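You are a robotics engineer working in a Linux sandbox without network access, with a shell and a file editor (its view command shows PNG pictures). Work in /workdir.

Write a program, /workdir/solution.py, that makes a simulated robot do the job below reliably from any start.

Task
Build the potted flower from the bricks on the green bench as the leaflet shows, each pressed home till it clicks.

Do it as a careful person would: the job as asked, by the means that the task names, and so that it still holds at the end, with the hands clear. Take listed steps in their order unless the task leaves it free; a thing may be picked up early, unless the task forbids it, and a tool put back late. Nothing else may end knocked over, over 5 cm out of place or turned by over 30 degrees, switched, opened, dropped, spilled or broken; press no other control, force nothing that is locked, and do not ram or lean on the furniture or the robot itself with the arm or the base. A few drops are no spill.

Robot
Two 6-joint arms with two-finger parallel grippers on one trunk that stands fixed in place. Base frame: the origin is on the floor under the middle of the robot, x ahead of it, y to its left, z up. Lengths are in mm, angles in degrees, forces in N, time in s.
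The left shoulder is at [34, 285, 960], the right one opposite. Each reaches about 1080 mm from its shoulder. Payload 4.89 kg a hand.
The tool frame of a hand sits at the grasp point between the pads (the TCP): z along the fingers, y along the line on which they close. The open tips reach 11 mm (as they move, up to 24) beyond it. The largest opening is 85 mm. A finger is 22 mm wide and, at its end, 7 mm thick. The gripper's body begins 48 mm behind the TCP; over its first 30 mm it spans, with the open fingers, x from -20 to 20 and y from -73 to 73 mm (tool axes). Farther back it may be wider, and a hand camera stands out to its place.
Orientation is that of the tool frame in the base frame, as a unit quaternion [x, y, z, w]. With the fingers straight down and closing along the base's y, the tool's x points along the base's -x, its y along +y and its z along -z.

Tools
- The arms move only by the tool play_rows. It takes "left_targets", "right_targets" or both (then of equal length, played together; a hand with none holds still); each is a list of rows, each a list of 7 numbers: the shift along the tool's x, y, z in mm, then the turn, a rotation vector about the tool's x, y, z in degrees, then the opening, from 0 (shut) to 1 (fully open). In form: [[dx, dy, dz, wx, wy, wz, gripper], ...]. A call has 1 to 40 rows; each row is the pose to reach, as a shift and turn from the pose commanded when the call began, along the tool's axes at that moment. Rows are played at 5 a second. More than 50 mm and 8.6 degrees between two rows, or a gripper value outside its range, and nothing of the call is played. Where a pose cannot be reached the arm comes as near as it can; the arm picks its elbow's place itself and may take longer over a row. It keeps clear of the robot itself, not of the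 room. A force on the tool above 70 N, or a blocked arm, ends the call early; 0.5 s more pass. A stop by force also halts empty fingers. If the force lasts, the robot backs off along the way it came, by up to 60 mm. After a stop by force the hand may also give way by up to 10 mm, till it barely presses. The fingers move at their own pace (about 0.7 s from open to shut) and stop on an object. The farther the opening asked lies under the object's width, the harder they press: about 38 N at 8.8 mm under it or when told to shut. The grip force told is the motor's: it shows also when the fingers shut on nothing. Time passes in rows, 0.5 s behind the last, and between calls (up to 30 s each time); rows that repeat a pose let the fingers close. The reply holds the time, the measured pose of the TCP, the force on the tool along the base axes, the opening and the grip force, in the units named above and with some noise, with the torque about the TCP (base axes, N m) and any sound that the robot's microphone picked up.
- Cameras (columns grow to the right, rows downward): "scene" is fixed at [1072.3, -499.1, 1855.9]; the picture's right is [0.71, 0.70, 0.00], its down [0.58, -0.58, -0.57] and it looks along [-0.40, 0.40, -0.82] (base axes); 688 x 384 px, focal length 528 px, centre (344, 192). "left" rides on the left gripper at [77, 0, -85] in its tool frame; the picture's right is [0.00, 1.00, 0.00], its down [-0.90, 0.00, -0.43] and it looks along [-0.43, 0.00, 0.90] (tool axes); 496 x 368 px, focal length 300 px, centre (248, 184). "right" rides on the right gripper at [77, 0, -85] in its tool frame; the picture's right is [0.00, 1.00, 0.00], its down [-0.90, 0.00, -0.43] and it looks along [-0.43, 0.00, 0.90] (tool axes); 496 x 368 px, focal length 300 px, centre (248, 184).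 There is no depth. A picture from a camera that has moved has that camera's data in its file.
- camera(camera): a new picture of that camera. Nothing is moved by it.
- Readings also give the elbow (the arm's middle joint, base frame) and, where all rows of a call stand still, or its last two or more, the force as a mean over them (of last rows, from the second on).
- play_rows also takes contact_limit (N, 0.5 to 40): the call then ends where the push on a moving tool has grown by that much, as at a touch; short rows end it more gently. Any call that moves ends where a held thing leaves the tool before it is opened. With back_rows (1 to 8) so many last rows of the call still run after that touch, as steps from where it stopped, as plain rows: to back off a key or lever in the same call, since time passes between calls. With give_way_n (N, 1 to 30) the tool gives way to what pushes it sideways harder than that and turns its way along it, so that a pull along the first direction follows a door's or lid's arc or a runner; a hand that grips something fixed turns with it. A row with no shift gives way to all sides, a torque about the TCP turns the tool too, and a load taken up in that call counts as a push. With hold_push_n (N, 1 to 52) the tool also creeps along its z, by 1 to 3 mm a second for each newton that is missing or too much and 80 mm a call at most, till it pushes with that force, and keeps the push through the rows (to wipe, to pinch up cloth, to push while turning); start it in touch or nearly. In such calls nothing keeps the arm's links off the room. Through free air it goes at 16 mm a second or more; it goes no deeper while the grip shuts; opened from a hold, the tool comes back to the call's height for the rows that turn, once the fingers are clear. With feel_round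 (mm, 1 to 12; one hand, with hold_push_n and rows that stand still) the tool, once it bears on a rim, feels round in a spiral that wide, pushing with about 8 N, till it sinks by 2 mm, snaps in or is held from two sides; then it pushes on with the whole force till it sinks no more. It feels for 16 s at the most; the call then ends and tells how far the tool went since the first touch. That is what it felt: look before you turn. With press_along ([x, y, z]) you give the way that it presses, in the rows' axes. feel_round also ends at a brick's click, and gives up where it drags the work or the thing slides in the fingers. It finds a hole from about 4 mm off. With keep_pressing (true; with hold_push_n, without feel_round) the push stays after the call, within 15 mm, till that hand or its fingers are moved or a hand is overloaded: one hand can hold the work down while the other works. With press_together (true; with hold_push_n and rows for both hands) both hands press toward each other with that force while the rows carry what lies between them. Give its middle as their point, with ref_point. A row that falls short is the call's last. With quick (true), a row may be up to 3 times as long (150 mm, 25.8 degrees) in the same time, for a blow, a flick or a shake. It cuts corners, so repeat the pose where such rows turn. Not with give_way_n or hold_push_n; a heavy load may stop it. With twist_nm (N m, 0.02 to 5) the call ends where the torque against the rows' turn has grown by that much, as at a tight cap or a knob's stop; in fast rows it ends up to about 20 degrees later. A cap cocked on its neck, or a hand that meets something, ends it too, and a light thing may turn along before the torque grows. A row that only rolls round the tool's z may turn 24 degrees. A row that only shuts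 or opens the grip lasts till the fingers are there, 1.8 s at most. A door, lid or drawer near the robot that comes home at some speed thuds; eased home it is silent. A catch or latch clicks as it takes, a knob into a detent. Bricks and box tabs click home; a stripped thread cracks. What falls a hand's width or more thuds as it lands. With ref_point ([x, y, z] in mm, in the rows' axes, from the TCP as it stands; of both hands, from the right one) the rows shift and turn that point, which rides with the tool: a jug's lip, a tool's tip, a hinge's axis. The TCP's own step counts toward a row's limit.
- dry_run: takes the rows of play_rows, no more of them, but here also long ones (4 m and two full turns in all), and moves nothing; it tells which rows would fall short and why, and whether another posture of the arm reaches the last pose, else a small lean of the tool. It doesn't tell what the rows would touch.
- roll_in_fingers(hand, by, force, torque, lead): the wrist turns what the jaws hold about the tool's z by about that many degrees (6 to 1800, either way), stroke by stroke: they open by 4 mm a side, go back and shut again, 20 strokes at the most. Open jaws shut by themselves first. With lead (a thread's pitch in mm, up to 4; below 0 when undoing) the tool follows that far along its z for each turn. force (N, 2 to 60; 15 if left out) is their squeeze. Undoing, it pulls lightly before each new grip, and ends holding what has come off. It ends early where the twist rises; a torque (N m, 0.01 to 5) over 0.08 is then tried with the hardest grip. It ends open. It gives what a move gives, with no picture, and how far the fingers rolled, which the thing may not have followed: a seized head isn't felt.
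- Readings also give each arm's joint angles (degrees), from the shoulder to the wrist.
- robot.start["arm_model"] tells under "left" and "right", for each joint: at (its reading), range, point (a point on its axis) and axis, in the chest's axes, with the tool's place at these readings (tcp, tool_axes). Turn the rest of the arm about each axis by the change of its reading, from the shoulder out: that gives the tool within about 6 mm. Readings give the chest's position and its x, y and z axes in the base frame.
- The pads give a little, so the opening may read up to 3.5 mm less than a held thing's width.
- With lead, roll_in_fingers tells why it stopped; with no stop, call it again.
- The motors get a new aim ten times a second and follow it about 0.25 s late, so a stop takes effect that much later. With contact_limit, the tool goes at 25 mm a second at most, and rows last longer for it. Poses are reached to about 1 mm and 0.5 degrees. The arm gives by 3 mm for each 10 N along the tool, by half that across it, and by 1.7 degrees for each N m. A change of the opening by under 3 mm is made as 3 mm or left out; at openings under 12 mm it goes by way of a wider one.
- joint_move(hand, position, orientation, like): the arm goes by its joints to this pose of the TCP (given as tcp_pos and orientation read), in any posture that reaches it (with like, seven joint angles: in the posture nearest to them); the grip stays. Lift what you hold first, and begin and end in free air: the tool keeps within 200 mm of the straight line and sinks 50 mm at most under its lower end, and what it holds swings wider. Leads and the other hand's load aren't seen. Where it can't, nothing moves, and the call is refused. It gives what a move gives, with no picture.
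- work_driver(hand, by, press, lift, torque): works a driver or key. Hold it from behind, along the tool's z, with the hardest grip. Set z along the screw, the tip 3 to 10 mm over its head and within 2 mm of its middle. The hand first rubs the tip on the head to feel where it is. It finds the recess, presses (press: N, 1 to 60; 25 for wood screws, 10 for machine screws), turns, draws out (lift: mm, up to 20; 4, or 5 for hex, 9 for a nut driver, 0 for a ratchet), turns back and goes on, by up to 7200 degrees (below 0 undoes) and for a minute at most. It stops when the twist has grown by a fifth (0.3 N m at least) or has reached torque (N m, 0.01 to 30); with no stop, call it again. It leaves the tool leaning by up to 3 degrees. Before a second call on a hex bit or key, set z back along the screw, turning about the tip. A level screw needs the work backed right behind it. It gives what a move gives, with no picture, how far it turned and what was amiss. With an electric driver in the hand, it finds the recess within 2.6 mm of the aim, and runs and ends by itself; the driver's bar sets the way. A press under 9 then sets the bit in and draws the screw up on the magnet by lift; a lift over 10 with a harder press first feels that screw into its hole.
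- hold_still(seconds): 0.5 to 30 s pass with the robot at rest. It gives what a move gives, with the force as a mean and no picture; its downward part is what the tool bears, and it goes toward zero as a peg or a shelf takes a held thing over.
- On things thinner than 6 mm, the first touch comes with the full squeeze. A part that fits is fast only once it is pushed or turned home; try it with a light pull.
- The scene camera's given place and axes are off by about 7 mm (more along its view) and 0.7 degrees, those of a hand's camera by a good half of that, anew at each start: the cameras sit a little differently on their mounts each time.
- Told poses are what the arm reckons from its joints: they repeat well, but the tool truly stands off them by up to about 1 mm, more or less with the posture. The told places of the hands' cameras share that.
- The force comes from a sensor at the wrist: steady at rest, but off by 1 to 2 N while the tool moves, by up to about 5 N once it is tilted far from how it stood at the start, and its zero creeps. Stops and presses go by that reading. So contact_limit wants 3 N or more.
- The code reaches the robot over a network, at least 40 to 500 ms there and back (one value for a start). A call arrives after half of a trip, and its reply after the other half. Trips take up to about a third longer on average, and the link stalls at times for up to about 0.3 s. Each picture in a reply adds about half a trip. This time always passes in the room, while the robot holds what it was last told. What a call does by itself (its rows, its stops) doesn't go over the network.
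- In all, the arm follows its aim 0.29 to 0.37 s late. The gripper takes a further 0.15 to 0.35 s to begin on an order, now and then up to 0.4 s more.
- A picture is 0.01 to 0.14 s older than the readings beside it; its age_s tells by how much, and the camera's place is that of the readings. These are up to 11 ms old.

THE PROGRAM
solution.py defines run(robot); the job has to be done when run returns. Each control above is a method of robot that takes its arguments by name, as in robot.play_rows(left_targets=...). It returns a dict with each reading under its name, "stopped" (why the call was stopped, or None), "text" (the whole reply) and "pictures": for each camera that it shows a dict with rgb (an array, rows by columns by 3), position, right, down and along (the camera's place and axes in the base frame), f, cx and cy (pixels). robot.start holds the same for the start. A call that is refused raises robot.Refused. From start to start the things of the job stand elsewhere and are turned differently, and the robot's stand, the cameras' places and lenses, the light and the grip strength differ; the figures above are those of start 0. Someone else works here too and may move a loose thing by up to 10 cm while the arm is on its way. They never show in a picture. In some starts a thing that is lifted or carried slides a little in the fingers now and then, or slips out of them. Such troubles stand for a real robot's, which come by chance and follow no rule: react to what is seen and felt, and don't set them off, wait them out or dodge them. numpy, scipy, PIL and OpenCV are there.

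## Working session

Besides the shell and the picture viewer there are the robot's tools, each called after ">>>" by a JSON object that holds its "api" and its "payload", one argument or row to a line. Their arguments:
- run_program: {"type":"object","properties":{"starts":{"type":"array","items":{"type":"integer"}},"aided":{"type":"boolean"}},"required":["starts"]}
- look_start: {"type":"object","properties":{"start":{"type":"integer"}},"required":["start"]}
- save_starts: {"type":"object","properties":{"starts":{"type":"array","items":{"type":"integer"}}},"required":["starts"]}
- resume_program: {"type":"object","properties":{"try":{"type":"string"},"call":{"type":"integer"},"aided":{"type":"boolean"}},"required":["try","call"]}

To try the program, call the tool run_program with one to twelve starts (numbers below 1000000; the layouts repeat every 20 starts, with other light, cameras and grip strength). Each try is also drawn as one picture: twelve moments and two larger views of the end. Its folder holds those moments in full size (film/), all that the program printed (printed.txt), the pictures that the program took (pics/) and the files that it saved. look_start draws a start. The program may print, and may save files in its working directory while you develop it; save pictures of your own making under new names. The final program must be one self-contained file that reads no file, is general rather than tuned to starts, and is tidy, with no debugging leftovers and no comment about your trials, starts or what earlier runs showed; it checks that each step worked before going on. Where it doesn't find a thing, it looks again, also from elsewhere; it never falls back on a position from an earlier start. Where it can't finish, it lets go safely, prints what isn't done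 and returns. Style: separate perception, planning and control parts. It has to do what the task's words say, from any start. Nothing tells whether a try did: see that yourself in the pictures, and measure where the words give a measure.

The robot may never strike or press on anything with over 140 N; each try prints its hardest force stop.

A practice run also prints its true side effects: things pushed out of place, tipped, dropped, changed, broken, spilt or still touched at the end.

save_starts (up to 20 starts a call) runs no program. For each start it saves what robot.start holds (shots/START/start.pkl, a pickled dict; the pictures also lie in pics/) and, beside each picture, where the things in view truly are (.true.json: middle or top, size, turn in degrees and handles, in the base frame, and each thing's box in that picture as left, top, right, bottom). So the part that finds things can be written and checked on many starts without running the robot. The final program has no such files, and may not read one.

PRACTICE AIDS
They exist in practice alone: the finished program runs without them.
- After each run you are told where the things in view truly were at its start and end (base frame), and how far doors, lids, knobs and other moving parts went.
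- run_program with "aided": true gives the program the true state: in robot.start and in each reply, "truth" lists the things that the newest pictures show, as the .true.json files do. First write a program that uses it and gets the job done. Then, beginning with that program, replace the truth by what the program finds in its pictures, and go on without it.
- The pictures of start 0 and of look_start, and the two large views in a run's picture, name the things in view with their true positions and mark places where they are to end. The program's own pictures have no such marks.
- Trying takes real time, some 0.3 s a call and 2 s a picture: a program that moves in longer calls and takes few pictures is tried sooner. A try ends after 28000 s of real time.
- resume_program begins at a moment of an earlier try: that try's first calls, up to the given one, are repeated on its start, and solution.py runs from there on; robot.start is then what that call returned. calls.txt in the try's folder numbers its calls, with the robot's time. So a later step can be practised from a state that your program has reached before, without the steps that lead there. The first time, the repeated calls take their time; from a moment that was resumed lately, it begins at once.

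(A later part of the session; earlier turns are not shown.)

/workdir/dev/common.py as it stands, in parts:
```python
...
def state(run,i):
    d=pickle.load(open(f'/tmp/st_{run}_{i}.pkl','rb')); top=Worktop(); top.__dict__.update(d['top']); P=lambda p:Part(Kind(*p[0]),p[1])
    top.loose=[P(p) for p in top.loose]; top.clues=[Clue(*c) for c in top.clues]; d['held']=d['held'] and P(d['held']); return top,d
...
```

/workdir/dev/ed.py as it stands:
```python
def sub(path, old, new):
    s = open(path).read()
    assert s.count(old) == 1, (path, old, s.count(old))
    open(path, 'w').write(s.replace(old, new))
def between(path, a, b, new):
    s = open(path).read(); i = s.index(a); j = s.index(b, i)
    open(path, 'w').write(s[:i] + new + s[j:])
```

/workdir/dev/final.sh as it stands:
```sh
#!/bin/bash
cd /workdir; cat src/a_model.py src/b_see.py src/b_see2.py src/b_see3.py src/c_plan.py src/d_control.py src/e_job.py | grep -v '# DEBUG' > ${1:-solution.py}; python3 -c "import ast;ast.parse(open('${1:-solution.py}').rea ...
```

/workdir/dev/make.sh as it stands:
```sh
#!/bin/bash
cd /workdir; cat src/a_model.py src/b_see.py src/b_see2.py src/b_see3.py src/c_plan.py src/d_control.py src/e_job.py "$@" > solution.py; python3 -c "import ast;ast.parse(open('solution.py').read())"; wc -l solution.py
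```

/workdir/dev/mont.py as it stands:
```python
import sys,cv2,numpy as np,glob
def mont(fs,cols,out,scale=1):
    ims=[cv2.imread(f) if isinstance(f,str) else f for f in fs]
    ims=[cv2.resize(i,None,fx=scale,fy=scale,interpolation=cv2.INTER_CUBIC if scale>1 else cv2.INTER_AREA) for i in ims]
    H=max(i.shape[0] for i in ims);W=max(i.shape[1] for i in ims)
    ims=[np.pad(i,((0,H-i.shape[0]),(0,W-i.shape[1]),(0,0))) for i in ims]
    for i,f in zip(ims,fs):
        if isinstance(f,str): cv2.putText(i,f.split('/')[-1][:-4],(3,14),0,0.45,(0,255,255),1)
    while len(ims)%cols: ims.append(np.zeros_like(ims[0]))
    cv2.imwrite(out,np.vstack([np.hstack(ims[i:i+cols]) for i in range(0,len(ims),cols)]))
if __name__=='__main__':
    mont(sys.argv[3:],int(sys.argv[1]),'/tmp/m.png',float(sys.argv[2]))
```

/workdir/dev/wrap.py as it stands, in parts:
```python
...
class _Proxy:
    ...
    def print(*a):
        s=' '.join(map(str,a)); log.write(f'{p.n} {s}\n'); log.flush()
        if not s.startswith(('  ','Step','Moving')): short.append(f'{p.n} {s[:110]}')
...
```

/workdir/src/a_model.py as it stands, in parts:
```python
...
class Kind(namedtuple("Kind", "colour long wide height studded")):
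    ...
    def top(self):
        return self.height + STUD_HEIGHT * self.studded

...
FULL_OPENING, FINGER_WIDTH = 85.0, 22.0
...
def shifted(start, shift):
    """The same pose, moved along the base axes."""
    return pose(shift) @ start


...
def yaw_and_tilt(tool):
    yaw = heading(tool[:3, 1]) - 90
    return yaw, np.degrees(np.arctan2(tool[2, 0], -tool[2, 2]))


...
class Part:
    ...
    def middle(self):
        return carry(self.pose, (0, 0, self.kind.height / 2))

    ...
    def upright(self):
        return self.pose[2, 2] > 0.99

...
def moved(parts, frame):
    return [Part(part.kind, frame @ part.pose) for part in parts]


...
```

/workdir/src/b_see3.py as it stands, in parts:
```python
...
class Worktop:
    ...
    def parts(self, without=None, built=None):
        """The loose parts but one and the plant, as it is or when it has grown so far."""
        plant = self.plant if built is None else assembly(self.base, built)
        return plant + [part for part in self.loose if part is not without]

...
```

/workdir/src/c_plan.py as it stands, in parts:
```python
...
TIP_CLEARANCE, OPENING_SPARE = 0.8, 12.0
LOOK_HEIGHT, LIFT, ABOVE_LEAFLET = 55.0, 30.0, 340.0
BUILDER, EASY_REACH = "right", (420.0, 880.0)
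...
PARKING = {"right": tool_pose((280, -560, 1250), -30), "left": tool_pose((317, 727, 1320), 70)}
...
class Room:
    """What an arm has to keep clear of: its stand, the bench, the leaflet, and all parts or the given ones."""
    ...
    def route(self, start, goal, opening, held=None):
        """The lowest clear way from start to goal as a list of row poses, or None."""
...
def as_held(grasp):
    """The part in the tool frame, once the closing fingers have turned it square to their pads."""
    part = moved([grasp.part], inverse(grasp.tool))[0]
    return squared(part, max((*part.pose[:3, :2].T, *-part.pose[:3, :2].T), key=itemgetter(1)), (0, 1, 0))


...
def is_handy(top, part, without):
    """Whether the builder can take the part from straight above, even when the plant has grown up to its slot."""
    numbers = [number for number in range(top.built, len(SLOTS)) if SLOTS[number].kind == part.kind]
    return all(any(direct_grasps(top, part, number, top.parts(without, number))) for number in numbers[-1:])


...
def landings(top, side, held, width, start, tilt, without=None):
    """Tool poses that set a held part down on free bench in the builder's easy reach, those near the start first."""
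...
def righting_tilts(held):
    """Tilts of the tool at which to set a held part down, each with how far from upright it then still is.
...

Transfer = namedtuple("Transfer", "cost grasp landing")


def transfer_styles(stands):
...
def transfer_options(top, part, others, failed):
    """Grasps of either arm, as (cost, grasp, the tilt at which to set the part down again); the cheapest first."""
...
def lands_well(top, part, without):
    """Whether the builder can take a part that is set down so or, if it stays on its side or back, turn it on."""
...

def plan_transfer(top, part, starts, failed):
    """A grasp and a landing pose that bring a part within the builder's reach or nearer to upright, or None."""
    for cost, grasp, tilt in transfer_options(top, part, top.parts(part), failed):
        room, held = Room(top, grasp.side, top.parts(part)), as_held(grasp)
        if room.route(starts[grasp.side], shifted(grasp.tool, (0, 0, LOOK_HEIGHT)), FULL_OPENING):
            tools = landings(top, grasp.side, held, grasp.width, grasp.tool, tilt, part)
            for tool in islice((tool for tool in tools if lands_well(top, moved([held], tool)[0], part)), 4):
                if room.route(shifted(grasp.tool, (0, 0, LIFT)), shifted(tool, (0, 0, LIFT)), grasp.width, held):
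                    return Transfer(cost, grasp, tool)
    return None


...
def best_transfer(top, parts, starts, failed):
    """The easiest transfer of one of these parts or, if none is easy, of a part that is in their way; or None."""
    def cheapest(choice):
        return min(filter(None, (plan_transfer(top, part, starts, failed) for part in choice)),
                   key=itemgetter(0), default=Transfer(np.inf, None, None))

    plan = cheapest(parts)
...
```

```bash
cd /workdir && cat src/d_control.py src/e_job.py | tail -n +331; cat dev/t_carry.py dev/t_plan.py
```

```text
        top.clues.pop()
        hand.rise(LIFT)

    def lower_fingers(self, grasp, tool):
        """Brings the open fingers down beside a part; for a low grip they feel for the bench."""
        hand = self.hand
        hand.move(shifted(tool, (0, 0, 24)), within=0.8)
        if fingertip_height(grasp.tool, grasp.width) < self.top.height + 2:
            lengthening = (tip_reach(grasp.width) - tip_reach(hand.opening)) * -tool[2, 2]
            expected = tool[2, 3] - lengthening - (fingertip_height(grasp.tool, grasp.width) - self.top.height)
            if not hand.feel(shifted(tool, (0, 0, -7 - lengthening))) or abs(hand.height - expected) > 3.5:
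                raise Trouble(f"the fingers did not reach the bench beside the {grasp.part.kind}")
            hand.move(shifted(tool, (0, 0, hand.height - expected)), within=0.4)
        elif hand.feel(tool):
            raise Trouble(f"a finger met something on the way down to the {grasp.part.kind}")

    def check_hold(self):
        if self.hand.opening < self.held_opening - 2.5:
            raise Trouble(f"the fingers have lost their hold on the {self.held.kind}")

    def sticks_to_plant(self):
        """Raises the held part bit by bit; if the plant comes along, sets both down again."""
        hand, start, views = self.hand, self.hand.pose, [self.hand.view()]
        for height in TEST_LIFTS:
            hand.rise(height)
            views.append(hand.view())
            if plant_came_along(*views[-2:], self.top, self.held):
                hand.feel(shifted(start, (0, 0, -LIFT - 5)))
                return True
        return False

    def comes_off_plant(self):
        """Lifts the held part off the plant; one that has caught on the wrong studs is pried off."""
        top, hand = self.top, self.hand
        if not self.sticks_to_plant():
            return True
        if lies_in_slot(top, moved([self.held], hand.pose)[0]):
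            return False
        print(f"Prying the {self.held.kind} off the plant.")
        hand.pry(prying_poses(top, hand.side, hand.pose, self.held, self.held_width))
        return not self.sticks_to_plant()

    def let_go(self):
        self.hand.set_fingers(self.held_width + OPENING_SPARE)
        self.held = None

    def leave_part(self):
        """Lets go of the held part where it is, and looks how it has come to lie."""
        part = moved([self.held], self.hand.pose)[0]
        self.let_go()
        self.top.hint(part.middle, 80)
        self.top.add_clue(part.kind.colour, part.middle)
        self.search_is_due = True
        self.hand.rise(LOOK_HEIGHT)
        self.look()

    def find_landing(self):
        """The nearest place to set the held part down, with its studs as near to upright as the arm allows."""
        hand, held = self.hand, self.held
        for tilt, _ in [*righting_tilts(held), (0, 0)]:
            for tool in islice(landings(self.top, hand.side, held, self.held_width, hand.pose, tilt), 30):
                if self.route(shifted(tool, (0, 0, LIFT))):
                    return tool
        raise Trouble(f"there is no place to put the {held.kind} down")

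    def set_down(self, tool):
        """Sets the held part down on the bench with the tool about at this pose, or elsewhere if it is not free."""
        top, hand = self.top, self.hand
        for is_last in (False, False, True):
            spot = np.append(carry(tool, self.held.middle)[:2], top.height)
            self.travel(shifted(tool, (0, 0, LIFT)))
            self.look()
            tool = landing(self.held, self.held_width, spot, *yaw_and_tilt(tool))
            if is_last or self.room.gap_from_above([tool], self.held_width + OPENING_SPARE, self.held, 0)[0] > 1:
                is_borne = hand.feel(shifted(tool, (0, 0, top.height - fingertip_height(tool, self.held_width) - 8)))
                self.check_hold()
                if is_borne and (is_last or hand.height < tool[2, 3] + 4.5):
                    self.leave_part()
                    return
                hand.move(shifted(tool, (0, 0, LIFT + max(0.0, hand.height - tool[2, 3]))))
            top.cluttered |= cells_near(spot, 25)
            tool = self.find_landing()
        raise Trouble(f"the {self.held.kind} finds no bench under it")

    # Setting parts in

    def aim(self):
        """Brings the held part over its slot and looks; gives the tool's pose with the part pressed home."""
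        top, hand = self.top, self.hand
        for _ in range(5):
            options = seatings(top, top.built, self.held, self.held_width)
            if not options:
                raise Trouble(f"the {self.held.kind} cannot be set in as it is held")
            turn, tool, _ = min(options, key=lambda option: awkwardness(*option[1:])
                                + turn_between(hand.pose, option[1]) / 150)
            self.travel(shifted(tool, (0, 0, LIFT)))
            view = self.look()
            if not self.held_is_seen or not is_held_square(self.held):
                raise Trouble(f"the {self.held.kind} has slid in the fingers")
            if top.plant_is_fresh:
                seated = seat_pose(view, top, moved([self.held], view.tool)) @ turn @ inverse(self.held.pose)
                if distance(seated, tool) < 8 and turn_between(seated, tool) < 5:
                    return hand.as_seen_in(view, seated)
            elif not self.search(lambda: top.plant_is_fresh):
                break
        raise Trouble("the plant cannot be made out")

    def lower_onto_studs(self, seated):
        """Comes down beside any neighbour, closes up to it, and feels for the studs till it rests squarely on them."""
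        hand, aside = self.hand, neighbour_clearance(self.top)
        hand.move(shifted(seated, aside + (0, 0, LIFT)))
        if hand.feel(shifted(seated, aside + (0, 0, HOVER))):
            raise Trouble(f"the {self.held.kind} met something above its slot")
        for _ in range(MOST_HOPS):
            hand.move(shifted(seated, (0, 0, HOVER)), within=0.25)
            if not hand.feel(shifted(seated, (0, 0, -2)), 4):
                raise Trouble(f"the {self.held.kind} did not meet the studs")
            miss = (hand.pose - seated)[:3, 3]
            print(f"   touch {miss.round(1)}")  # DEBUG
            if np.hypot(*miss[:2]) < WELL_AIMED or miss[2] < ON_BEVELS:
                break
        self.check_hold()

    def press_in(self, seated):
        """One try at pressing the held part home; tells whether it clicked, slid in the fingers, or did neither."""
        hand = self.hand
        hand.click_heights = []
        self.lower_onto_studs(seated)
        print(f"   first {hand.height - seated[2, 3]:.1f}")  # DEBUG
        for _ in range(2):
            if not hand.press_home(seated[2, 3], *push_range(self.top.built)):
                print(f"   slid {hand.height - seated[2, 3]:.1f} {np.round(np.array(hand.click_heights) - seated[2, 3], 1)}")  # DEBUG
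                return SLID
            print(f"   end {hand.height - seated[2, 3]:.1f} {np.round(np.array(hand.click_heights) - seated[2, 3], 1)}")  # DEBUG
            if hand.has_clicked_at(seated[2, 3]):
                return CLICKED
        return NEITHER

    def set_in(self):
        """Presses the held part home in the next slot; one that slides or sticks is left there for the fingertips."""
        self.may_press = True
        for nudge in NUDGES:
            seated = self.aim() @ pose((*nudge, 0))
            outcome = self.press_in(seated)
            if outcome == CLICKED:
                self.let_go()
                self.hand.move(shifted(seated, (0, 0, LOOK_HEIGHT)))
                self.count_in(MOST_PROUD)
                return
            has_sunk = self.hand.height < seated[2, 3] + HOME_WITHIN
            if outcome == SLID or self.sticks_to_plant():
                self.leave_part()
                return
            if has_sunk:
                raise Trouble(f"the {self.held.kind} has slid in the fingers")
            self.hand.move(shifted(seated, (0, 0, LIFT)))
        raise Trouble(f"the {self.held.kind} does not find the studs")

    def press_with_fingertips(self, number):
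        """Presses on top of a slot's part, and feels whether it has gone down all the way."""
        self.switch_to(BUILDER)
        hand = self.hand
        hand.click_heights, tools = [], pressing_poses(self.top, number, hand.pose)
        self.travel(shifted(tools[0], (0, 0, LIFT)), 0)
        for tool in tools:
            hand.move(shifted(tool, (0, 0, hand.height - tool[2, 3])))
            if hand.feel(shifted(tool, (0, 0, -3))) and hand.height < tool[2, 3] + 2 * STUD_HEIGHT:
                hand.press_home(tool[2, 3], *push_range(number))
            is_down = abs(hand.height - tool[2, 3]) < HOME_WITHIN
            print(f"   fingertips {hand.height - tool[2, 3]:.1f} {np.round(np.array(hand.click_heights) - tool[2, 3], 1)}")  # DEBUG
            hand.rise(12)
            if is_down and hand.has_clicked_at(tool[2, 3]):
                break
        hand.move(shifted(tools[0], (0, 0, LOOK_HEIGHT)), FULL_OPENING)
        if not is_down:
            self.look()
            raise Trouble(f"the {SLOTS[number].kind} does not go home")

    def count_in(self, most_proud):
        """Counts the next slot as filled, unless views of the plant show it empty or its part standing too high."""
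        top, number, slot, eyes, denials = self.top, self.top.built, SLOTS[self.top.built], [], 0
        top.built += 1
        view = self.look()
        while view and denials < 2:
            part, match = part_in_slot(view, top.base, number)
            print("   confirm", top.plant_is_fresh, np.round(match, 2), (part.pose - top.plant[-1].pose)[2, 3].round(1))  # DEBUG
            if top.plant_is_fresh and is_borne_out(match):
                if part.pose[2, 3] < top.plant[-1].pose[2, 3] + most_proud:
                    break
                top.built -= 1
                top.loose.append(part)
                raise Trouble(f"the {slot.kind} stands too high")
            denials += top.plant_is_fresh and match.edges < 0.55
            eyes.append(view.camera[:3, 3])
            view = len(eyes) < 3 and self.look_from(close_ups(part.middle, self.hand.pose, eyes))
        if denials > 1:
            top.hint(top.base[:3, 3], 130)
            top.built -= 1
            raise Trouble(f"the {slot.kind} is not in its slot")
        print(f"Step {slot.step}: the {slot.kind} is pressed home.")

    # The order of work

    def transfer(self, parts):
        """Brings one of these parts, or one in their way, to where the builder can take it; False if it cannot."""
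        plan = best_transfer(self.top, parts, {**PARKING, self.hand.side: self.hand.pose}, self.failed_grasps)
        if plan:
            print(f"Moving the {plan.grasp.part.kind} to where it is easier to take.")
            print("  ", round(plan.cost, 1), plan.grasp.side, tuple(plan.grasp.style), plan.grasp.part.middle.round(), plan.grasp.part.pose[:3, 2].round(2), plan.landing[:3, 3].round(), np.round(yaw_and_tilt(plan.landing)))  # DEBUG
            self.pick(plan.grasp)
            self.set_down(plan.landing)
        return plan is not None

    def tidy(self):
        """Deals with a part that lies awkwardly, while the plant is not yet in the way; False if there is none."""
        awkward = [part for part in self.top.loose if not is_handy(self.top, part, part)]
        if self.transfer(awkward):
            return True
        for part in awkward:
            if part.blur > SHARP_ENOUGH:
                part.blur = SHARP_ENOUGH
                self.look_from(close_ups(part.middle, self.hand.pose, []))
                return True
        return False

    def fetch(self, candidates):
        """Sets one of these parts in the next slot or, if none can be taken for that, brings one to hand."""
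        top = self.top
        options = [(cost + discredit(grasp, self.failed_grasps), grasp) for part in candidates
                   for cost, grasp in direct_grasps(top, part, top.built, top.parts(part))]
        if options:
            self.pick(min(options, key=itemgetter(0))[1])
            self.set_in()
        elif not self.transfer(candidates):
            for part in candidates:
                top.doubt(part)
            top.looked *= 0.5
            top.caution *= 0.6
            raise Trouble(f"no {(candidates or [SLOTS[top.built]])[0].kind} can be taken")

    def advance(self, may_tidy):
        """Does the next useful thing; whatever lies loose on the plant comes first."""
        top, kind = self.top, SLOTS[self.top.built].kind
        if self.search_is_due or not any(part.kind == kind for part in top.loose):
            top.suspect_plant()
            self.search(lambda: not top.missing(), clues_after=1)
            self.search_is_due = False
        strays = [part for part in top.loose if is_on_plant(top, part)]
        unpressed = [part for part in strays if self.may_press and lies_in_slot(top, part)]
        if unpressed:
            self.may_press = False
            self.press_with_fingertips(top.built)
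            top.loose.remove(unpressed[0])
            self.count_in(np.inf)
        elif strays or not (may_tidy and self.tidy()):
            self.fetch(strays or [part for part in top.loose if part.kind == kind])

    def recover(self):
        """Leaves the hand empty and in free air."""
        top, hand = self.top, self.hand
        hand.rest(1.0)
        if self.held and hand.opening < self.held_width - 9:
            print(f"The {self.held.kind} has slipped out of the fingers.")
            print("  ", hand.pose[:3, 3].round())  # DEBUG
            top.hint(hand.pose[:3, 3], 150)
            self.held = None
        if self.held:
            self.held_opening = hand.opening
            self.look()
            if is_on_plant(top, moved([self.held], hand.pose)[0]) and self.sticks_to_plant():
                self.leave_part()
        if self.room.gap([hand.pose], hand.opening, self.held, 0)[0] < 20 or hand.height < top.height + 120:
            hand.rise(LIFT)
        if self.held:
            self.set_down(self.find_landing())

    def attempt(self, step):
        """Runs a step and tells whether it went without trouble; after trouble it clears up as far as it can."""
        for is_first, action in ((True, step), (False, self.recover), (False, self.recover), (False, self.recover)):
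            try:
                action()
                return is_first
            except SETBACKS as trouble:
                print(f"Trouble: {trouble}.")
                if not isinstance(trouble, Trouble): print("CRASH", __import__("traceback").format_exc())  # DEBUG
                self.search_is_due = True
        if self.held:
            raise Trouble(f"the {self.held.kind} cannot be put down")
        return False

    def build(self):
        top = self.top
        self.prepare()
        while top.built < len(SLOTS):
            built, troubles, top.caution, top.cluttered[:] = top.built, 0, 1.0, False
            for count in range(MOST_ROUNDS):
                may_tidy = troubles < MOST_TROUBLES / 2 and count < MOST_ROUNDS / 2
                troubles += not self.attempt(lambda: self.advance(may_tidy))
                if top.built != built or troubles == MOST_TROUBLES:
                    break
            if top.built == built:
                raise Trouble(f"the {SLOTS[built].kind} of step {SLOTS[built].step} could not be set in")
        if self.hands[BUILDER].has_heard_pop:
            print("A joint may have sprung, so the flower gets a last press from the top.")
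            self.press_with_fingertips(len(SLOTS) - 1)

    def withdraw(self):
        """Lets go of anything still held, as low as it will go, and takes the arm out of the way."""
        hand = self.hand
        if self.held:
            hand.feel(shifted(hand.pose, (0, 0, max(-115.0, self.top.height - hand.height))))
            self.let_go()
            hand.rise(LOOK_HEIGHT)
        self.travel(PARKING[hand.side])


def run(robot):
    job = Job(robot)
    try:
        job.build()
        print("The potted flower is built.")
    except SETBACKS as trouble:
        if not isinstance(trouble, Trouble): print("CRASH", __import__("traceback").format_exc())  # DEBUG
        left = ", ".join(f"{slot.kind} (step {slot.step})" for slot in SLOTS[job.top.built:])
        print(f"Not finished: {trouble}. Still to be set in: {left or 'nothing'}.")
    try:
        job.withdraw()
    except SETBACKS as trouble:
        print(f"The arm could not be parked: {trouble}.")
import sys,glob,os; sys.path.insert(0,'/workdir/dev')
from common import *
from log import load
for d in sorted(r for a in sys.argv[1:] for r in glob.glob(f'/workdir/runs/{a}_*')):
    r=os.path.basename(d); L=load(r); prev=L['start']; out=[]
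    for i,c in enumerate(L['calls']):
        if c[0]=='play_rows' and 'refused' not in c[2]:
            s='right' if 'right_targets' in c[1] else 'left'; rows=np.array(c[1][s+'_targets'])
            if rows[-1,6]==0 and 10<prev[s+'_width']<70 and prev[s+'_grip_force']>10 and len(rows)>6 and len(c[1])==1:
                T=pose(prev[s+'_tcp_pos']); T[:3,:3]=Rotation.from_quat(prev[s+'_orientation']).as_matrix(); P=carry(T,rows[:,:3])
                out.append(f"{i}:{len(rows)}r {P[:,2].max()-P[-1,2]:.0f}" if P[:,2].max()-P[-1,2]>25 else str(len(rows)))
        if c[0]!='camera' and 'refused' not in c[2]: prev=c[2]
    print(r,' | '.join(out))
exec(open('/workdir/dev/common.py').read())
from layouts import things
LF=json.load(open('/workdir/dev/leaf2.json'))
def world(s):
    top=Worktop();P=parts_of(things(s));top.base=[p for p in P if p.kind==BASE][0].pose;top.loose=[p for p in P if p.kind!=BASE]
    l=LF[str(s)];top.leaflet=level_pose(l[0],l[1],740,l[2]);top.leaflet_margin=8
    top.note_bench(View(pickle.load(open(f'/workdir/shots/{s}/start.pkl','rb'))['pictures']['scene']))
    return top
if __name__=='__main__':
  for s in map(int,sys.argv[1:]) if sys.argv[1:] else range(20):
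    top=world(s);t=time.time();orient_base(top);o=''
    for k in range(12):
        r=best_transfer(top,[p for p in top.loose if not is_handy(top,p,p)],PARKING,[])
        if r is None: break
        c,g,tool=r;q=moved([as_held(g)],tool)[0];p=g.part
        o+=f' [{str(p.kind)[:-6]} {p.middle[:2].round()} {c:.1f}{g.side[0]} {tuple(g.style)[:3]} -> {q.middle[:2].round()}]';top.loose.remove(p);top.loose.append(put_down(q,740))
    o+=''.join(f' [NONE {p.kind} {p.middle.round()}]' for p in top.loose if not is_handy(top,p,p))
    cs=[]
    for n,sl in enumerate(SLOTS):
        op=[x for p in top.loose if p.kind==sl.kind for x in direct_grasps(top,p,n,top.parts(p))]
        if op: c,g=min(op,key=lambda x:x[0]);top.loose.remove(g.part);cs.append(round(c))
        else: cs.append(None if any(p.kind==sl.kind for p in top.loose) else '-')
        top.built+=1
    print(s,round(time.time()-t),o,''.join(map(str,cs)),flush=True)
```

```bash
cd /workdir && cat > /tmp/e1.py <<'EOF'
import sys; sys.path.insert(0,'/workdir/dev')
from ed import *
sub('src/c_plan.py','''def plan_transfer(top, part, starts, failed):
    """A grasp and a landing pose that bring a part within the builder's reach or nearer to upright, or None."""
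    for cost, grasp, tilt in transfer_options(top, part, top.parts(part), failed):
        room, held = Room(top, grasp.side, top.parts(part)), as_held(grasp)
        if room.route(starts[grasp.side], shifted(grasp.tool, (0, 0, LOOK_HEIGHT)), FULL_OPENING):
            tools = landings(top, grasp.side, held, grasp.width, grasp.tool, tilt, part)
            for tool in islice((tool for tool in tools if lands_well(top, moved([held], tool)[0], part)), 4):
                if room.route(shifted(grasp.tool, (0, 0, LIFT)), shifted(tool, (0, 0, LIFT)), grasp.width, held):
                    return Transfer(cost, grasp, tool)
    return None
''','''def lowest_landing(room, start, tools, width, held):
    """The first of these landing poses that a low way leads to, else the one with the lowest way, as (cost, pose)."""
    best = np.inf, None
    for tool in tools:
        way = room.route(start, shifted(tool, (0, 0, LIFT)), width, held)
        if way:
            climb = max(row[2, 3] for row in way) - max(start[2, 3], way[-1][2, 3])
            best = min(best, (max(0.0, climb - LOW_CLIMB) / 50, tool), key=itemgetter(0))
        if best[0] == 0:
            break
    return best


def plan_transfer(top, part, starts, failed):
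    """A grasp and a landing pose that bring a part within the builder's reach or nearer to upright."""
    best = NO_TRANSFER
    for cost, grasp, tilt in transfer_options(top, part, top.parts(part), failed):
        if cost >= best.cost:
            break
        room, held = Room(top, grasp.side, top.parts(part)), as_held(grasp)
        if room.route(starts[grasp.side], shifted(grasp.tool, (0, 0, LOOK_HEIGHT)), FULL_OPENING):
            tools = landings(top, grasp.side, held, grasp.width, grasp.tool, tilt, part)
            tools = islice((tool for tool in tools if lands_well(top, moved([held], tool)[0], part)), 8)
            extra, tool = lowest_landing(room, shifted(grasp.tool, (0, 0, LIFT)), tools, grasp.width, held)
            best = min(best, Transfer(cost + extra, grasp, tool), key=itemgetter(0))
    return best
''')
sub('src/c_plan.py','''        return min(filter(None, (plan_transfer(top, part, starts, failed) for part in choice)),
                   key=itemgetter(0), default=Transfer(np.inf, None, None))
''','''        return min((plan_transfer(top, part, starts, failed) for part in choice), key=itemgetter(0),
                   default=NO_TRANSFER)
''')
sub('src/c_plan.py','''Transfer = namedtuple("Transfer", "cost grasp landing")
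''','''Transfer = namedtuple("Transfer", "cost grasp landing")
NO_TRANSFER = Transfer(np.inf, None, None)
''')
sub('src/c_plan.py','LOOK_HEIGHT, LIFT, ABOVE_LEAFLET = 55.0, 30.0, 340.0','LOOK_HEIGHT, LIFT, LOW_CLIMB, ABOVE_LEAFLET = 55.0, 30.0, 55.0, 340.0')
sub('src/e_job.py','''        hand, held = self.hand, self.held
        for tilt, _ in [*righting_tilts(held), (0, 0)]:
            for tool in islice(landings(self.top, hand.side, held, self.held_width, hand.pose, tilt), 30):
                if self.route(shifted(tool, (0, 0, LIFT))):
                    return tool
''','''        hand, held = self.hand, self.held
        for tilt, _ in [*righting_tilts(held), (0, 0)]:
            tools = islice(landings(self.top, hand.side, held, self.held_width, hand.pose, tilt), 30)
            _, tool = lowest_landing(self.room, hand.pose, tools, hand.opening, held)
            if tool is not None:
                return tool
''')
EOF
cat dev/common.py | head -30; nproc
# baseline first
export OMP_NUM_THREADS=1
sed -i 's|o+=f'"'"' \[{str(p.kind)\[:-6\]}|w=Room(top,g.side,top.parts(p)).route(shifted(g.tool,(0,0,LIFT)),shifted(tool,(0,0,LIFT)),g.width,as_held(g));o+=f'"'"' ^{max(r[2,3] for r in w)-w[-1][2,3]:.0f}[{str(p.kind)[:-6]}|' dev/t_plan.py
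time (seq 0 19 | xargs -P 4 -n 1 python3 dev/t_plan.py | sort -n > /tmp/plan_before.txt); cat /tmp/plan_before.txt
```

```text
import pickle,json,sys,time,os
for _f in ('a_model','b_see','b_see2','b_see3','c_plan','d_control','e_job'):
    exec(compile(open(f'/workdir/src/{_f}.py').read(),f'/workdir/src/{_f}.py','exec'))
from mont import mont
np.set_printoptions(suppress=True,precision=2,linewidth=200)
NAMES={'blue base plate':BASE,'orange two-by-four brick':POT,'black two-by-four building plate':SOIL,'green two-by-two brick':STEM,'green two-by-six building plate':LEAVES,'red two-by-four brick':LONG_PETAL,'red two-by-two brick':SHORT_PETAL,'yellow two-by-two brick':HEART,'white two-by-two building tile':CAP}
def parts_of(truth): return [Part(NAMES[t['name']],level_pose(*t['centre'][:2],t['foot_top_z'][0],t['yaw'])) for t in truth if t['name'] in NAMES]
PAL=np.uint8([(255,0,255),(150,190,160),(128,128,128),(255,255,255),(0,0,0),(0,0,220),(0,128,255),(0,230,230),(0,120,0),(220,60,0)])
def lab(v):
    im=PAL[v.labels].copy(); im[~v.open_field]//=2; return im
def draw(v,groups,k=2,others=()):
    im=cv2.resize(np.uint8(v.rgb[...,::-1]),None,fx=k,fy=k,interpolation=cv2.INTER_CUBIC)
    for g in groups:
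        p,_,_=visible_edges(v,g,[o for o in others if o not in g]); u=v.project(p); u=u[v.look_up(v.open_field,u)]
        for x,y in (u*k).astype(int): im[y:y+2,x:x+2]=(255,255,0)
    return im
def state(run,i):
    d=pickle.load(open(f'/tmp/st_{run}_{i}.pkl','rb')); top=Worktop(); top.__dict__.update(d['top']); P=lambda p:Part(Kind(*p[0]),p[1])
    top.loose=[P(p) for p in top.loose]; top.clues=[Clue(*c) for c in top.clues]; d['held']=d['held'] and P(d['held']); return top,d
def view_of(L,i,fix=None):
    j=i; side=L['calls'][i][1]['camera']
    while L['calls'][j][0]=='camera': j-=1
    return View(L['calls'][i][2]['pictures'][side],fix,L['calls'][j][2][side+'_width'])
2
0 2  ^0[orange 2x4 [248. 155.] 3.9r (0, 0, -16) -> [270.  15.]] 12132-111112221
1 10  ^0[white 2x [696. -54.] 0.0r (0, 0, 0) -> [765. -45.]] ^0[black 2x4 [855.  61.] 1.0r (15, 0, 0) -> [810.  30.]] ^0[green 2x6 [341. 132.] 1.0r (15, 0, 0) -> [360. 120.]] ^0[red 2x2 [874. 206.] 2.0r (-30, 0, 0) -> [840. -30.]] ^15[red 2x4 [782. 256.] 2.2r (-30, 0, 0) -> [600. 150.]] ^15[red 2x4 [949. 231.] 5.2l (15, 0, 0) -> [600. 255.]] 132323131122221
2 11  ^15[black 2x4 [779. 217.] 1.0r (15, 0, 0) -> [495. 165.]] ^0[red 2x4 [888.  68.] 1.0r (15, 0, 0) -> [840. -15.]] ^0[orange 2x4 [786.  39.] 0.0r (0, 0, 0) -> [780.  60.]] ^15[white 2x [908. 128.] 1.7r (25, 0, 0) -> [480.  45.]] ^15[red 2x4 [1050.  -38.] 3.0r (-45, 0, 0) -> [405.  45.]] ^15[orange 2x4 [953. 219.] 5.0l (15, 0, 0) -> [465. 300.]] ^15[green 2x2 [974. 134.] 5.0r (-45, 12, 0) -> [450. 225.]] 132233111122211
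3 6  ^0[orange 2x4 [370. 157.] 1.0r (15, 0, 0) -> [375. 135.]] ^0[black 2x4 [883.  68.] 1.0r (-15, 0, 0) -> [795.  60.]] ^0[green 2x2 [235.  -2.] 1.0r (15, 0, 0) -> [270.  -0.]] ^15[red 2x2 [241. -92.] 1.0r (15, 0, 0) -> [255.  60.]] 132633111112421
4 3  ^0[red 2x2 [ 269. -109.] 1.0r (15, 0, 0) -> [ 345. -105.]] ^15[white 2x [880. 127.] 1.7r (25, 0, 0) -> [810. -45.]] ^0[red 2x2 [771. 186.] 6.0r (-30, 24, 0) -> [690. 105.]] 131323111112211
5 3  ^15[green 2x2 [951. -99.] 1.0r (-15, 0, 0) -> [780. -15.]] ^15[red 2x4 [918. 125.] 2.2r (-30, 0, 0) -> [720. 150.]] ^0[white 2x [1003.   63.] 3.0r (45, 0, 0) -> [780.  60.]] 131323121112221
6 4  ^0[white 2x [810. -80.] 0.0r (0, 0, 0) -> [870. -90.]] ^0[orange 2x4 [909.   5.] 1.0r (15, 0, 0) -> [ 900. -165.]] ^0[green 2x2 [923.  83.] 2.0r (-30, 0, 0) -> [810.  30.]] ^15[red 2x4 [1019. -177.] 2.2r (-30, 0, 0) -> [ 825. -195.]] 132234113101211
7 4  ^0[red 2x4 [ 959. -115.] 1.0r (-15, 0, 0) -> [ 885. -120.]] ^0[red 2x2 [917.  90.] 1.7r (25, 0, 0) -> [810.  30.]] [NONE green 2x6 plate [533. 147. 743.]] 1323231None1111221
8 2  ^0[red 2x4 [933. -30.] 1.0r (15, 0, 0) -> [855. -60.]] 131-24111112211
9 3  ^0[orange 2x4 [341. 200.] 1.7r (25, 0, 0) -> [450. 195.]] ^15[red 2x4 [887. 160.] 2.0r (-30, 0, 0) -> [690. 180.]] 122323151112221
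10 5  ^0[white 2x [842. 148.] 1.0r (15, 0, 0) -> [765. 105.]] ^0[red 2x4 [1001. -129.] 1.7r (25, 0, 0) -> [825.   0.]] ^15[green 2x2 [1006.    4.] 3.0r (45, 0, 0) -> [795. -75.]] ^15[orange 2x4 [913. 170.] 6.0r (-30, 24, 0) -> [ 555. -120.]] 132333121112221
11 1  131323113112223
12 4  ^0[black 2x4 [574. 167.] 0.0r (0, 0, 0) -> [615. 150.]] ^0[black 2x4 [866.  62.] 1.0r (-15, 0, 0) -> [810.  30.]] ^0[orange 2x4 [889. 171.] 2.3r (35, 0, 0) -> [855. -45.]] 032223111001201
13 6  ^0[orange 2x4 [836.  85.] 1.0r (15, 0, 0) -> [765. 105.]] ^15[red 2x4 [940.  32.] 1.7r (25, 0, 0) -> [525. -15.]] ^15[black 2x4 [1030. -165.] 2.0r (-30, 0, 0) -> [ 435. -180.]] ^15[red 2x4 [975. 120.] 5.0r (-45, 12, 0) -> [465.  60.]] 042334121111110
14 2  ^0[orange 2x4 [882.  76.] 1.0r (15, 0, 0) -> [810.  30.]] 131323111212221
15 2  ^0[red 2x4 [ 968. -130.] 1.0r (15, 0, 0) -> [ 840. -105.]] ^0[red 2x4 [890. -15.] 1.0r (-15, 0, 0) -> [840. -15.]] 132333111212221
16 5  ^0[orange 2x4 [938. -84.] 1.0r (15, 0, 0) -> [855. -60.]] ^0[white 2x [849. 110.] 1.0r (15, 0, 0) -> [795.  60.]] ^15[green 2x6 [323. 218.] 1.9r (25, 0, 0) -> [465.  75.]] 032234011102511
17 2  ^0[red 2x4 [743. -52.] 0.0r (0, 0, 0) -> [750.   0.]] ^0[red 2x2 [ 936. -127.] 1.0r (15, 0, 0) -> [ 885. -135.]] 131323121112221
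18 2  ^0[black 2x4 [903. -25.] 1.0r (15, 0, 0) -> [855. -45.]] ^15[orange 2x4 [995. -62.] 2.0r (-30, 0, 0) -> [ 840. -165.]] 121323111112211
19 3  ^0[red 2x4 [880.  48.] 1.0r (-15, 0, 0) -> [765. -30.]] ^15[white 2x [833. 153.] 1.0r (15, 0, 0) -> [600. 270.]] ^0[green 2x6 [396. 188.] 1.2r (15, 0, 0) -> [420. 180.]] ^0[orange 2x4 [927. 319.] 8.0l (-30, -12, 0) -> [525. 255.]] 121323131112321
real	0m26.915s
user	0m50.244s
sys	0m1.067s
```

```bash
cd /workdir && export OMP_NUM_THREADS=1 && python3 /tmp/e1.py && time (seq 0 19 | xargs -P 2 -n 1 python3 dev/t_plan.py | sort -n > /tmp/plan_after.txt); diff <(cut -d' ' -f1,3- /tmp/plan_before.txt) <(cut -d' ' -f1,3- /tmp/plan_after.txt); cut -d' ' -f2 /tmp/plan_after.txt | tr '\n' ' '; ls runs | tail -12; cat dev/state.py; grep -n "Moving\|slipped\|Trouble" -A1 runs/023_53/log.txt | head -60
```

```text
1 5 5 3 1 2 2 2 1 1 2 1 2 3 1 1 2 1 1 3 021_start29
022_start0
023_start40
023_start41
023_start42
023_start43
023_start45
023_start47
023_start49
023_start53
023_start56
023_start59
"""state.py RUN STOP... : replays a run with its own source and pickles the worktop at those calls to /tmp/st_RUN_STOP.pkl"""
import sys,os; sys.path.insert(0,'/workdir/dev')
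from replay import *
def dump(job,path):
    t=job.top; P=lambda p:(tuple(p.kind),p.pose)
    d={k:v for k,v in t.__dict__.items() if k not in('loose','fresh','clues')}
    d.update(loose=[P(p) for p in t.loose],clues=[tuple(c) for c in t.clues])
    pickle.dump(dict(top=d,held=job.held and P(job.held),width=job.held_width,hand=job.hand.pose,side=job.hand.side,opening=job.hand.opening,fix=job.hands['right'].camera_fix,failed=job.failed_grasps),open(path,'wb'))
if __name__=='__main__':
    run=sys.argv[1]; stops=sorted(map(int,sys.argv[2:])); L=load(run); m=module(run,f'/workdir/runs/{run}/solution.py'); m.print=lambda *a:None
    class F(Fake):
        def __getattr__(s,n):
            if s.i in stops: dump(job,f'/tmp/st_{run}_{s.i}.pkl')
            return Fake.__getattr__(s,n)
    f=F(L,stops[-1]); code=open(f'/workdir/runs/{run}/solution.py').read()
    if 'deliberate drops' in code:
        m._run=lambda r:None; exec(code.split('# ---- development logger: deliberate drops')[1],m.__dict__); m.experiment(f)
    job=m.Job(f)
    try: job.build()
    except Diverged as e: print(e)
real	0m24.736s
user	0m45.838s
sys	0m1.041s
grep: runs/023_53/log.txt: No such file or directory
```

```bash
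cd /workdir && ls runs/023_start53; grep -n "Moving\|slipped\|Trouble" -A1 runs/023_start53/log.txt | head -60; python3 dev/t_carry.py 023
```

```text
calls.pkl
calls.txt
film
film.png
log.txt
pics
printed.txt
solution.py
3:34 Moving the orange 2x4 brick to where it is easier to take.
4-34    1.0 right (15, 0, 0, 0) [837.  86. 750.] [-0. -0.  1.] [769. 103. 764.] [-23.  15.]
5:47 Moving the orange 2x4 brick to where it is easier to take.
6-47    0.0 right (0, 0, 0, 0) [765. 105. 750.] [-0.  0.  1.] [525. -15. 770.] [72. -0.]
7:59 Moving the red 2x4 brick to where it is easier to take.
8-59    1.7 right (25, 0, 0, 0) [940.  33. 750.] [0. 0. 1.] [770.  98. 768.] [-53.  25.]
9:68 Trouble: the right arm was stopped in row 17 (right hand): the held thing left the tool.
10:69 The red 2x4 brick has slipped out of the fingers.
11-69    [ 692.  -72. 1027.]
12:80 Moving the red 2x4 brick to where it is easier to take.
13-80    9.0 right (0, 0, 0, 0) [760. -49. 764.] [ 0.01  0.   -1.  ] [630.  -0. 764.] [-9.  0.]
--
16:99 Moving the black 2x4 plate to where it is easier to take.
17-99    2.0 right (-30, 0, 0, 0) [1030. -165.  743.] [ 0. -0.  1.] [459.  22. 767.] [ 52. -30.]
18:113 Moving the red 2x4 brick to where it is easier to take.
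19-113    7.5 right (45, 0, 0, 0) [630.   1. 754.] [ 0. -0. -1.] [ 416. -159.  766.] [-55. -45.]
20:136 Moving the red 2x4 brick to where it is easier to take.
21-136    3.1 right (-45, 0, 0, 0) [ 420. -165.  756.] [ 0.58 -0.82 -0.  ] [ 416. -174.  760.] [-235.   45.]
22:149 Moving the red 2x4 brick to where it is easier to take.
23-149    9.4 right (-45, 24, 0, 0) [975. 121. 750.] [-0. -0.  1.] [438. -68. 765.] [ 34. -45.]
--
66:385 Trouble: the right arm was stopped in row 6 (right hand): the held thing left the tool.
67:386 The green 2x6 plate has slipped out of the fingers.
68-386    [631.  32. 817.]
023_start40 7 | 14 | 11 | 11 | 8 | 17 | 18 | 10 | 13 | 10 | 17 | 14 | 11 | 16 | 17 | 23 | 16
023_start41 9 | 11 | 15 | 9 | 12 | 7 | 16 | 11 | 9 | 10 | 19 | 10 | 13 | 11 | 16 | 11 | 13 | 12
023_start42 13 | 31 | 83:22r 50 | 20 | 12 | 126:23r 74 | 9 | 13 | 9 | 13 | 18 | 22 | 13 | 17 | 9 | 16 | 11 | 17 | 15 | 12 | 17
023_start43 9 | 14 | 7 | 15 | 9 | 12 | 10 | 12 | 12 | 16 | 12 | 360:15r 25 | 378:16r 26 | 20 | 14
023_start45 9 | 11 | 10 | 8 | 11 | 10 | 10 | 234:8r 78 | 8 | 24 | 8 | 15 | 8 | 10 | 10 | 15 | 28 | 7 | 17 | 18
023_start47 7 | 7 | 12 | 8 | 16 | 10 | 17 | 10 | 10 | 16 | 11 | 13 | 13 | 13 | 20 | 12
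023_start49 10 | 12 | 8 | 11 | 12 | 12 | 10 | 10 | 8 | 12 | 13 | 11 | 13 | 359:15r 25 | 13 | 17
023_start53 15 | 12 | 34 | 91:7r 27 | 20 | 19 | 15 | 19 | 8 | 20 | 19 | 18 | 18 | 12 | 9 | 19 | 15 | 11 | 13 | 13 | 11 | 498:16r 25 | 16 | 13
023_start56 10 | 9 | 12 | 16 | 11 | 15 | 9 | 13 | 17 | 10 | 12 | 12 | 12 | 18 | 29 | 14 | 14
023_start59 10 | 16 | 11 | 15 | 11 | 19 | 9 | 8 | 8 | 14 | 9 | 11 | 15 | 16 | 24 | 17 | 13
```

```bash
cd /workdir && export OMP_NUM_THREADS=1 && python3 dev/state.py 023_start53 58 && python3 dev/state.py 023_start42 73 116; cat > /tmp/t.py <<'EOF'
exec(open('/workdir/dev/common.py').read())
for run,i in (('023_start53',58),('023_start42',73),('023_start42',116)):
    top,d=state(run,i); t=time.time()
    r=best_transfer(top,[p for p in top.loose if not is_handy(top,p,p)],{**PARKING,d['side']:d['hand']},[])
    c,g,tool=r;p=g.part
    w=Room(top,g.side,top.parts(p)).route(shifted(g.tool,(0,0,LIFT)),shifted(tool,(0,0,LIFT)),g.width,as_held(g))
    print(run,i,round(c,1),p.kind,p.middle.round(),g.style,tool[:3,3].round(),np.round(yaw_and_tilt(tool)),'climb',max(x[2,3] for x in w)-w[-1][2,3],round(time.time()-t,1))
EOF
python3 /tmp/t.py; grep -n "Moving" -A1 runs/023_start42/log.txt
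```

```text
end at 58
end at 116
3:33 Moving the red 2x4 brick to where it is easier to take.
4-33    1.0 right (15, 0, 0, 0) [889.  68. 748.] [-0. -0.  1.] [840. -19. 763.] [-93.  15.]
5:46 Moving the orange 2x4 brick to where it is easier to take.
6-46    0.0 right (0, 0, 0, 0) [786.  39. 748.] [-0. -0.  1.] [780.  60. 769.] [-227.    0.]
7:59 Moving the black 2x4 plate to where it is easier to take.
8-59    1.0 right (15, 0, 0, 0) [779. 218. 742.] [0. 0. 1.] [495. 160. 765.] [-95.  15.]
9:74 Moving the white 2x2 tile to where it is easier to take.
10-74    1.7 right (25, 0, 0, 0) [908. 129. 742.] [-0. -0.  1.] [510. 291. 766.] [-92.  25.]
11:89 Moving the red 2x4 brick to where it is easier to take.
12-89    3.0 right (-45, 0, 0, 0) [1051.  -37.  748.] [-0.  0.  1.] [462.  31. 764.] [ 79. -45.]
13:106 Moving the green 2x2 brick to where it is easier to take.
14-106    5.0 left (15, 0, 0, 0) [974. 134. 748.] [-0. -0.  1.] [762.  10. 768.] [-120.   15.]
15:120 Moving the orange 2x4 brick to where it is easier to take.
16-120    5.0 left (15, 0, 0, 0) [953. 216. 748.] [-0.  0.  1.] [464. 355. 768.] [-104.   15.]Traceback (most recent call last):
  File "/tmp/t.py", line 1, in <module>
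    exec(open('/workdir/dev/common.py').read())
    ~~~~^^^^^^^^^^^^^^^^^^^^^^^^^^^^^^^^^^^^^^^
  File "<string>", line 4, in <module>
ModuleNotFoundError: No module named 'mont'
```

```bash
cd /workdir && export OMP_NUM_THREADS=1 && python3 dev/state.py 023_start42 74 120; sed -i "1i import sys; sys.path.insert(0,'/workdir/dev')" /tmp/t.py; sed -i 's/,73)/,74)/; s/,116)/,120)/' /tmp/t.py; python3 /tmp/t.py
```

```text
end at 120
023_start53 58 1.7 red 2x4 brick [940.  33. 750.] Style(tilt=25, skew=0, slide=0, lift=0) [517. -17. 768.] [-169.   25.] climb 15.0 0.8
023_start42 74 1.7 white 2x2 tile [908. 129. 742.] Style(tilt=25, skew=0, slide=0, lift=0) [510. 291. 766.] [-92.  25.] climb 50.0 0.8
023_start42 120 5.0 orange 2x4 brick [953. 216. 748.] Style(tilt=15, skew=0, slide=0, lift=0) [432. 221. 768.] [-123.   15.] climb 15.0 0.5
```

```bash
cd /workdir && dev/make.sh dev/wrap.py
```

```text
2533 solution.py
```

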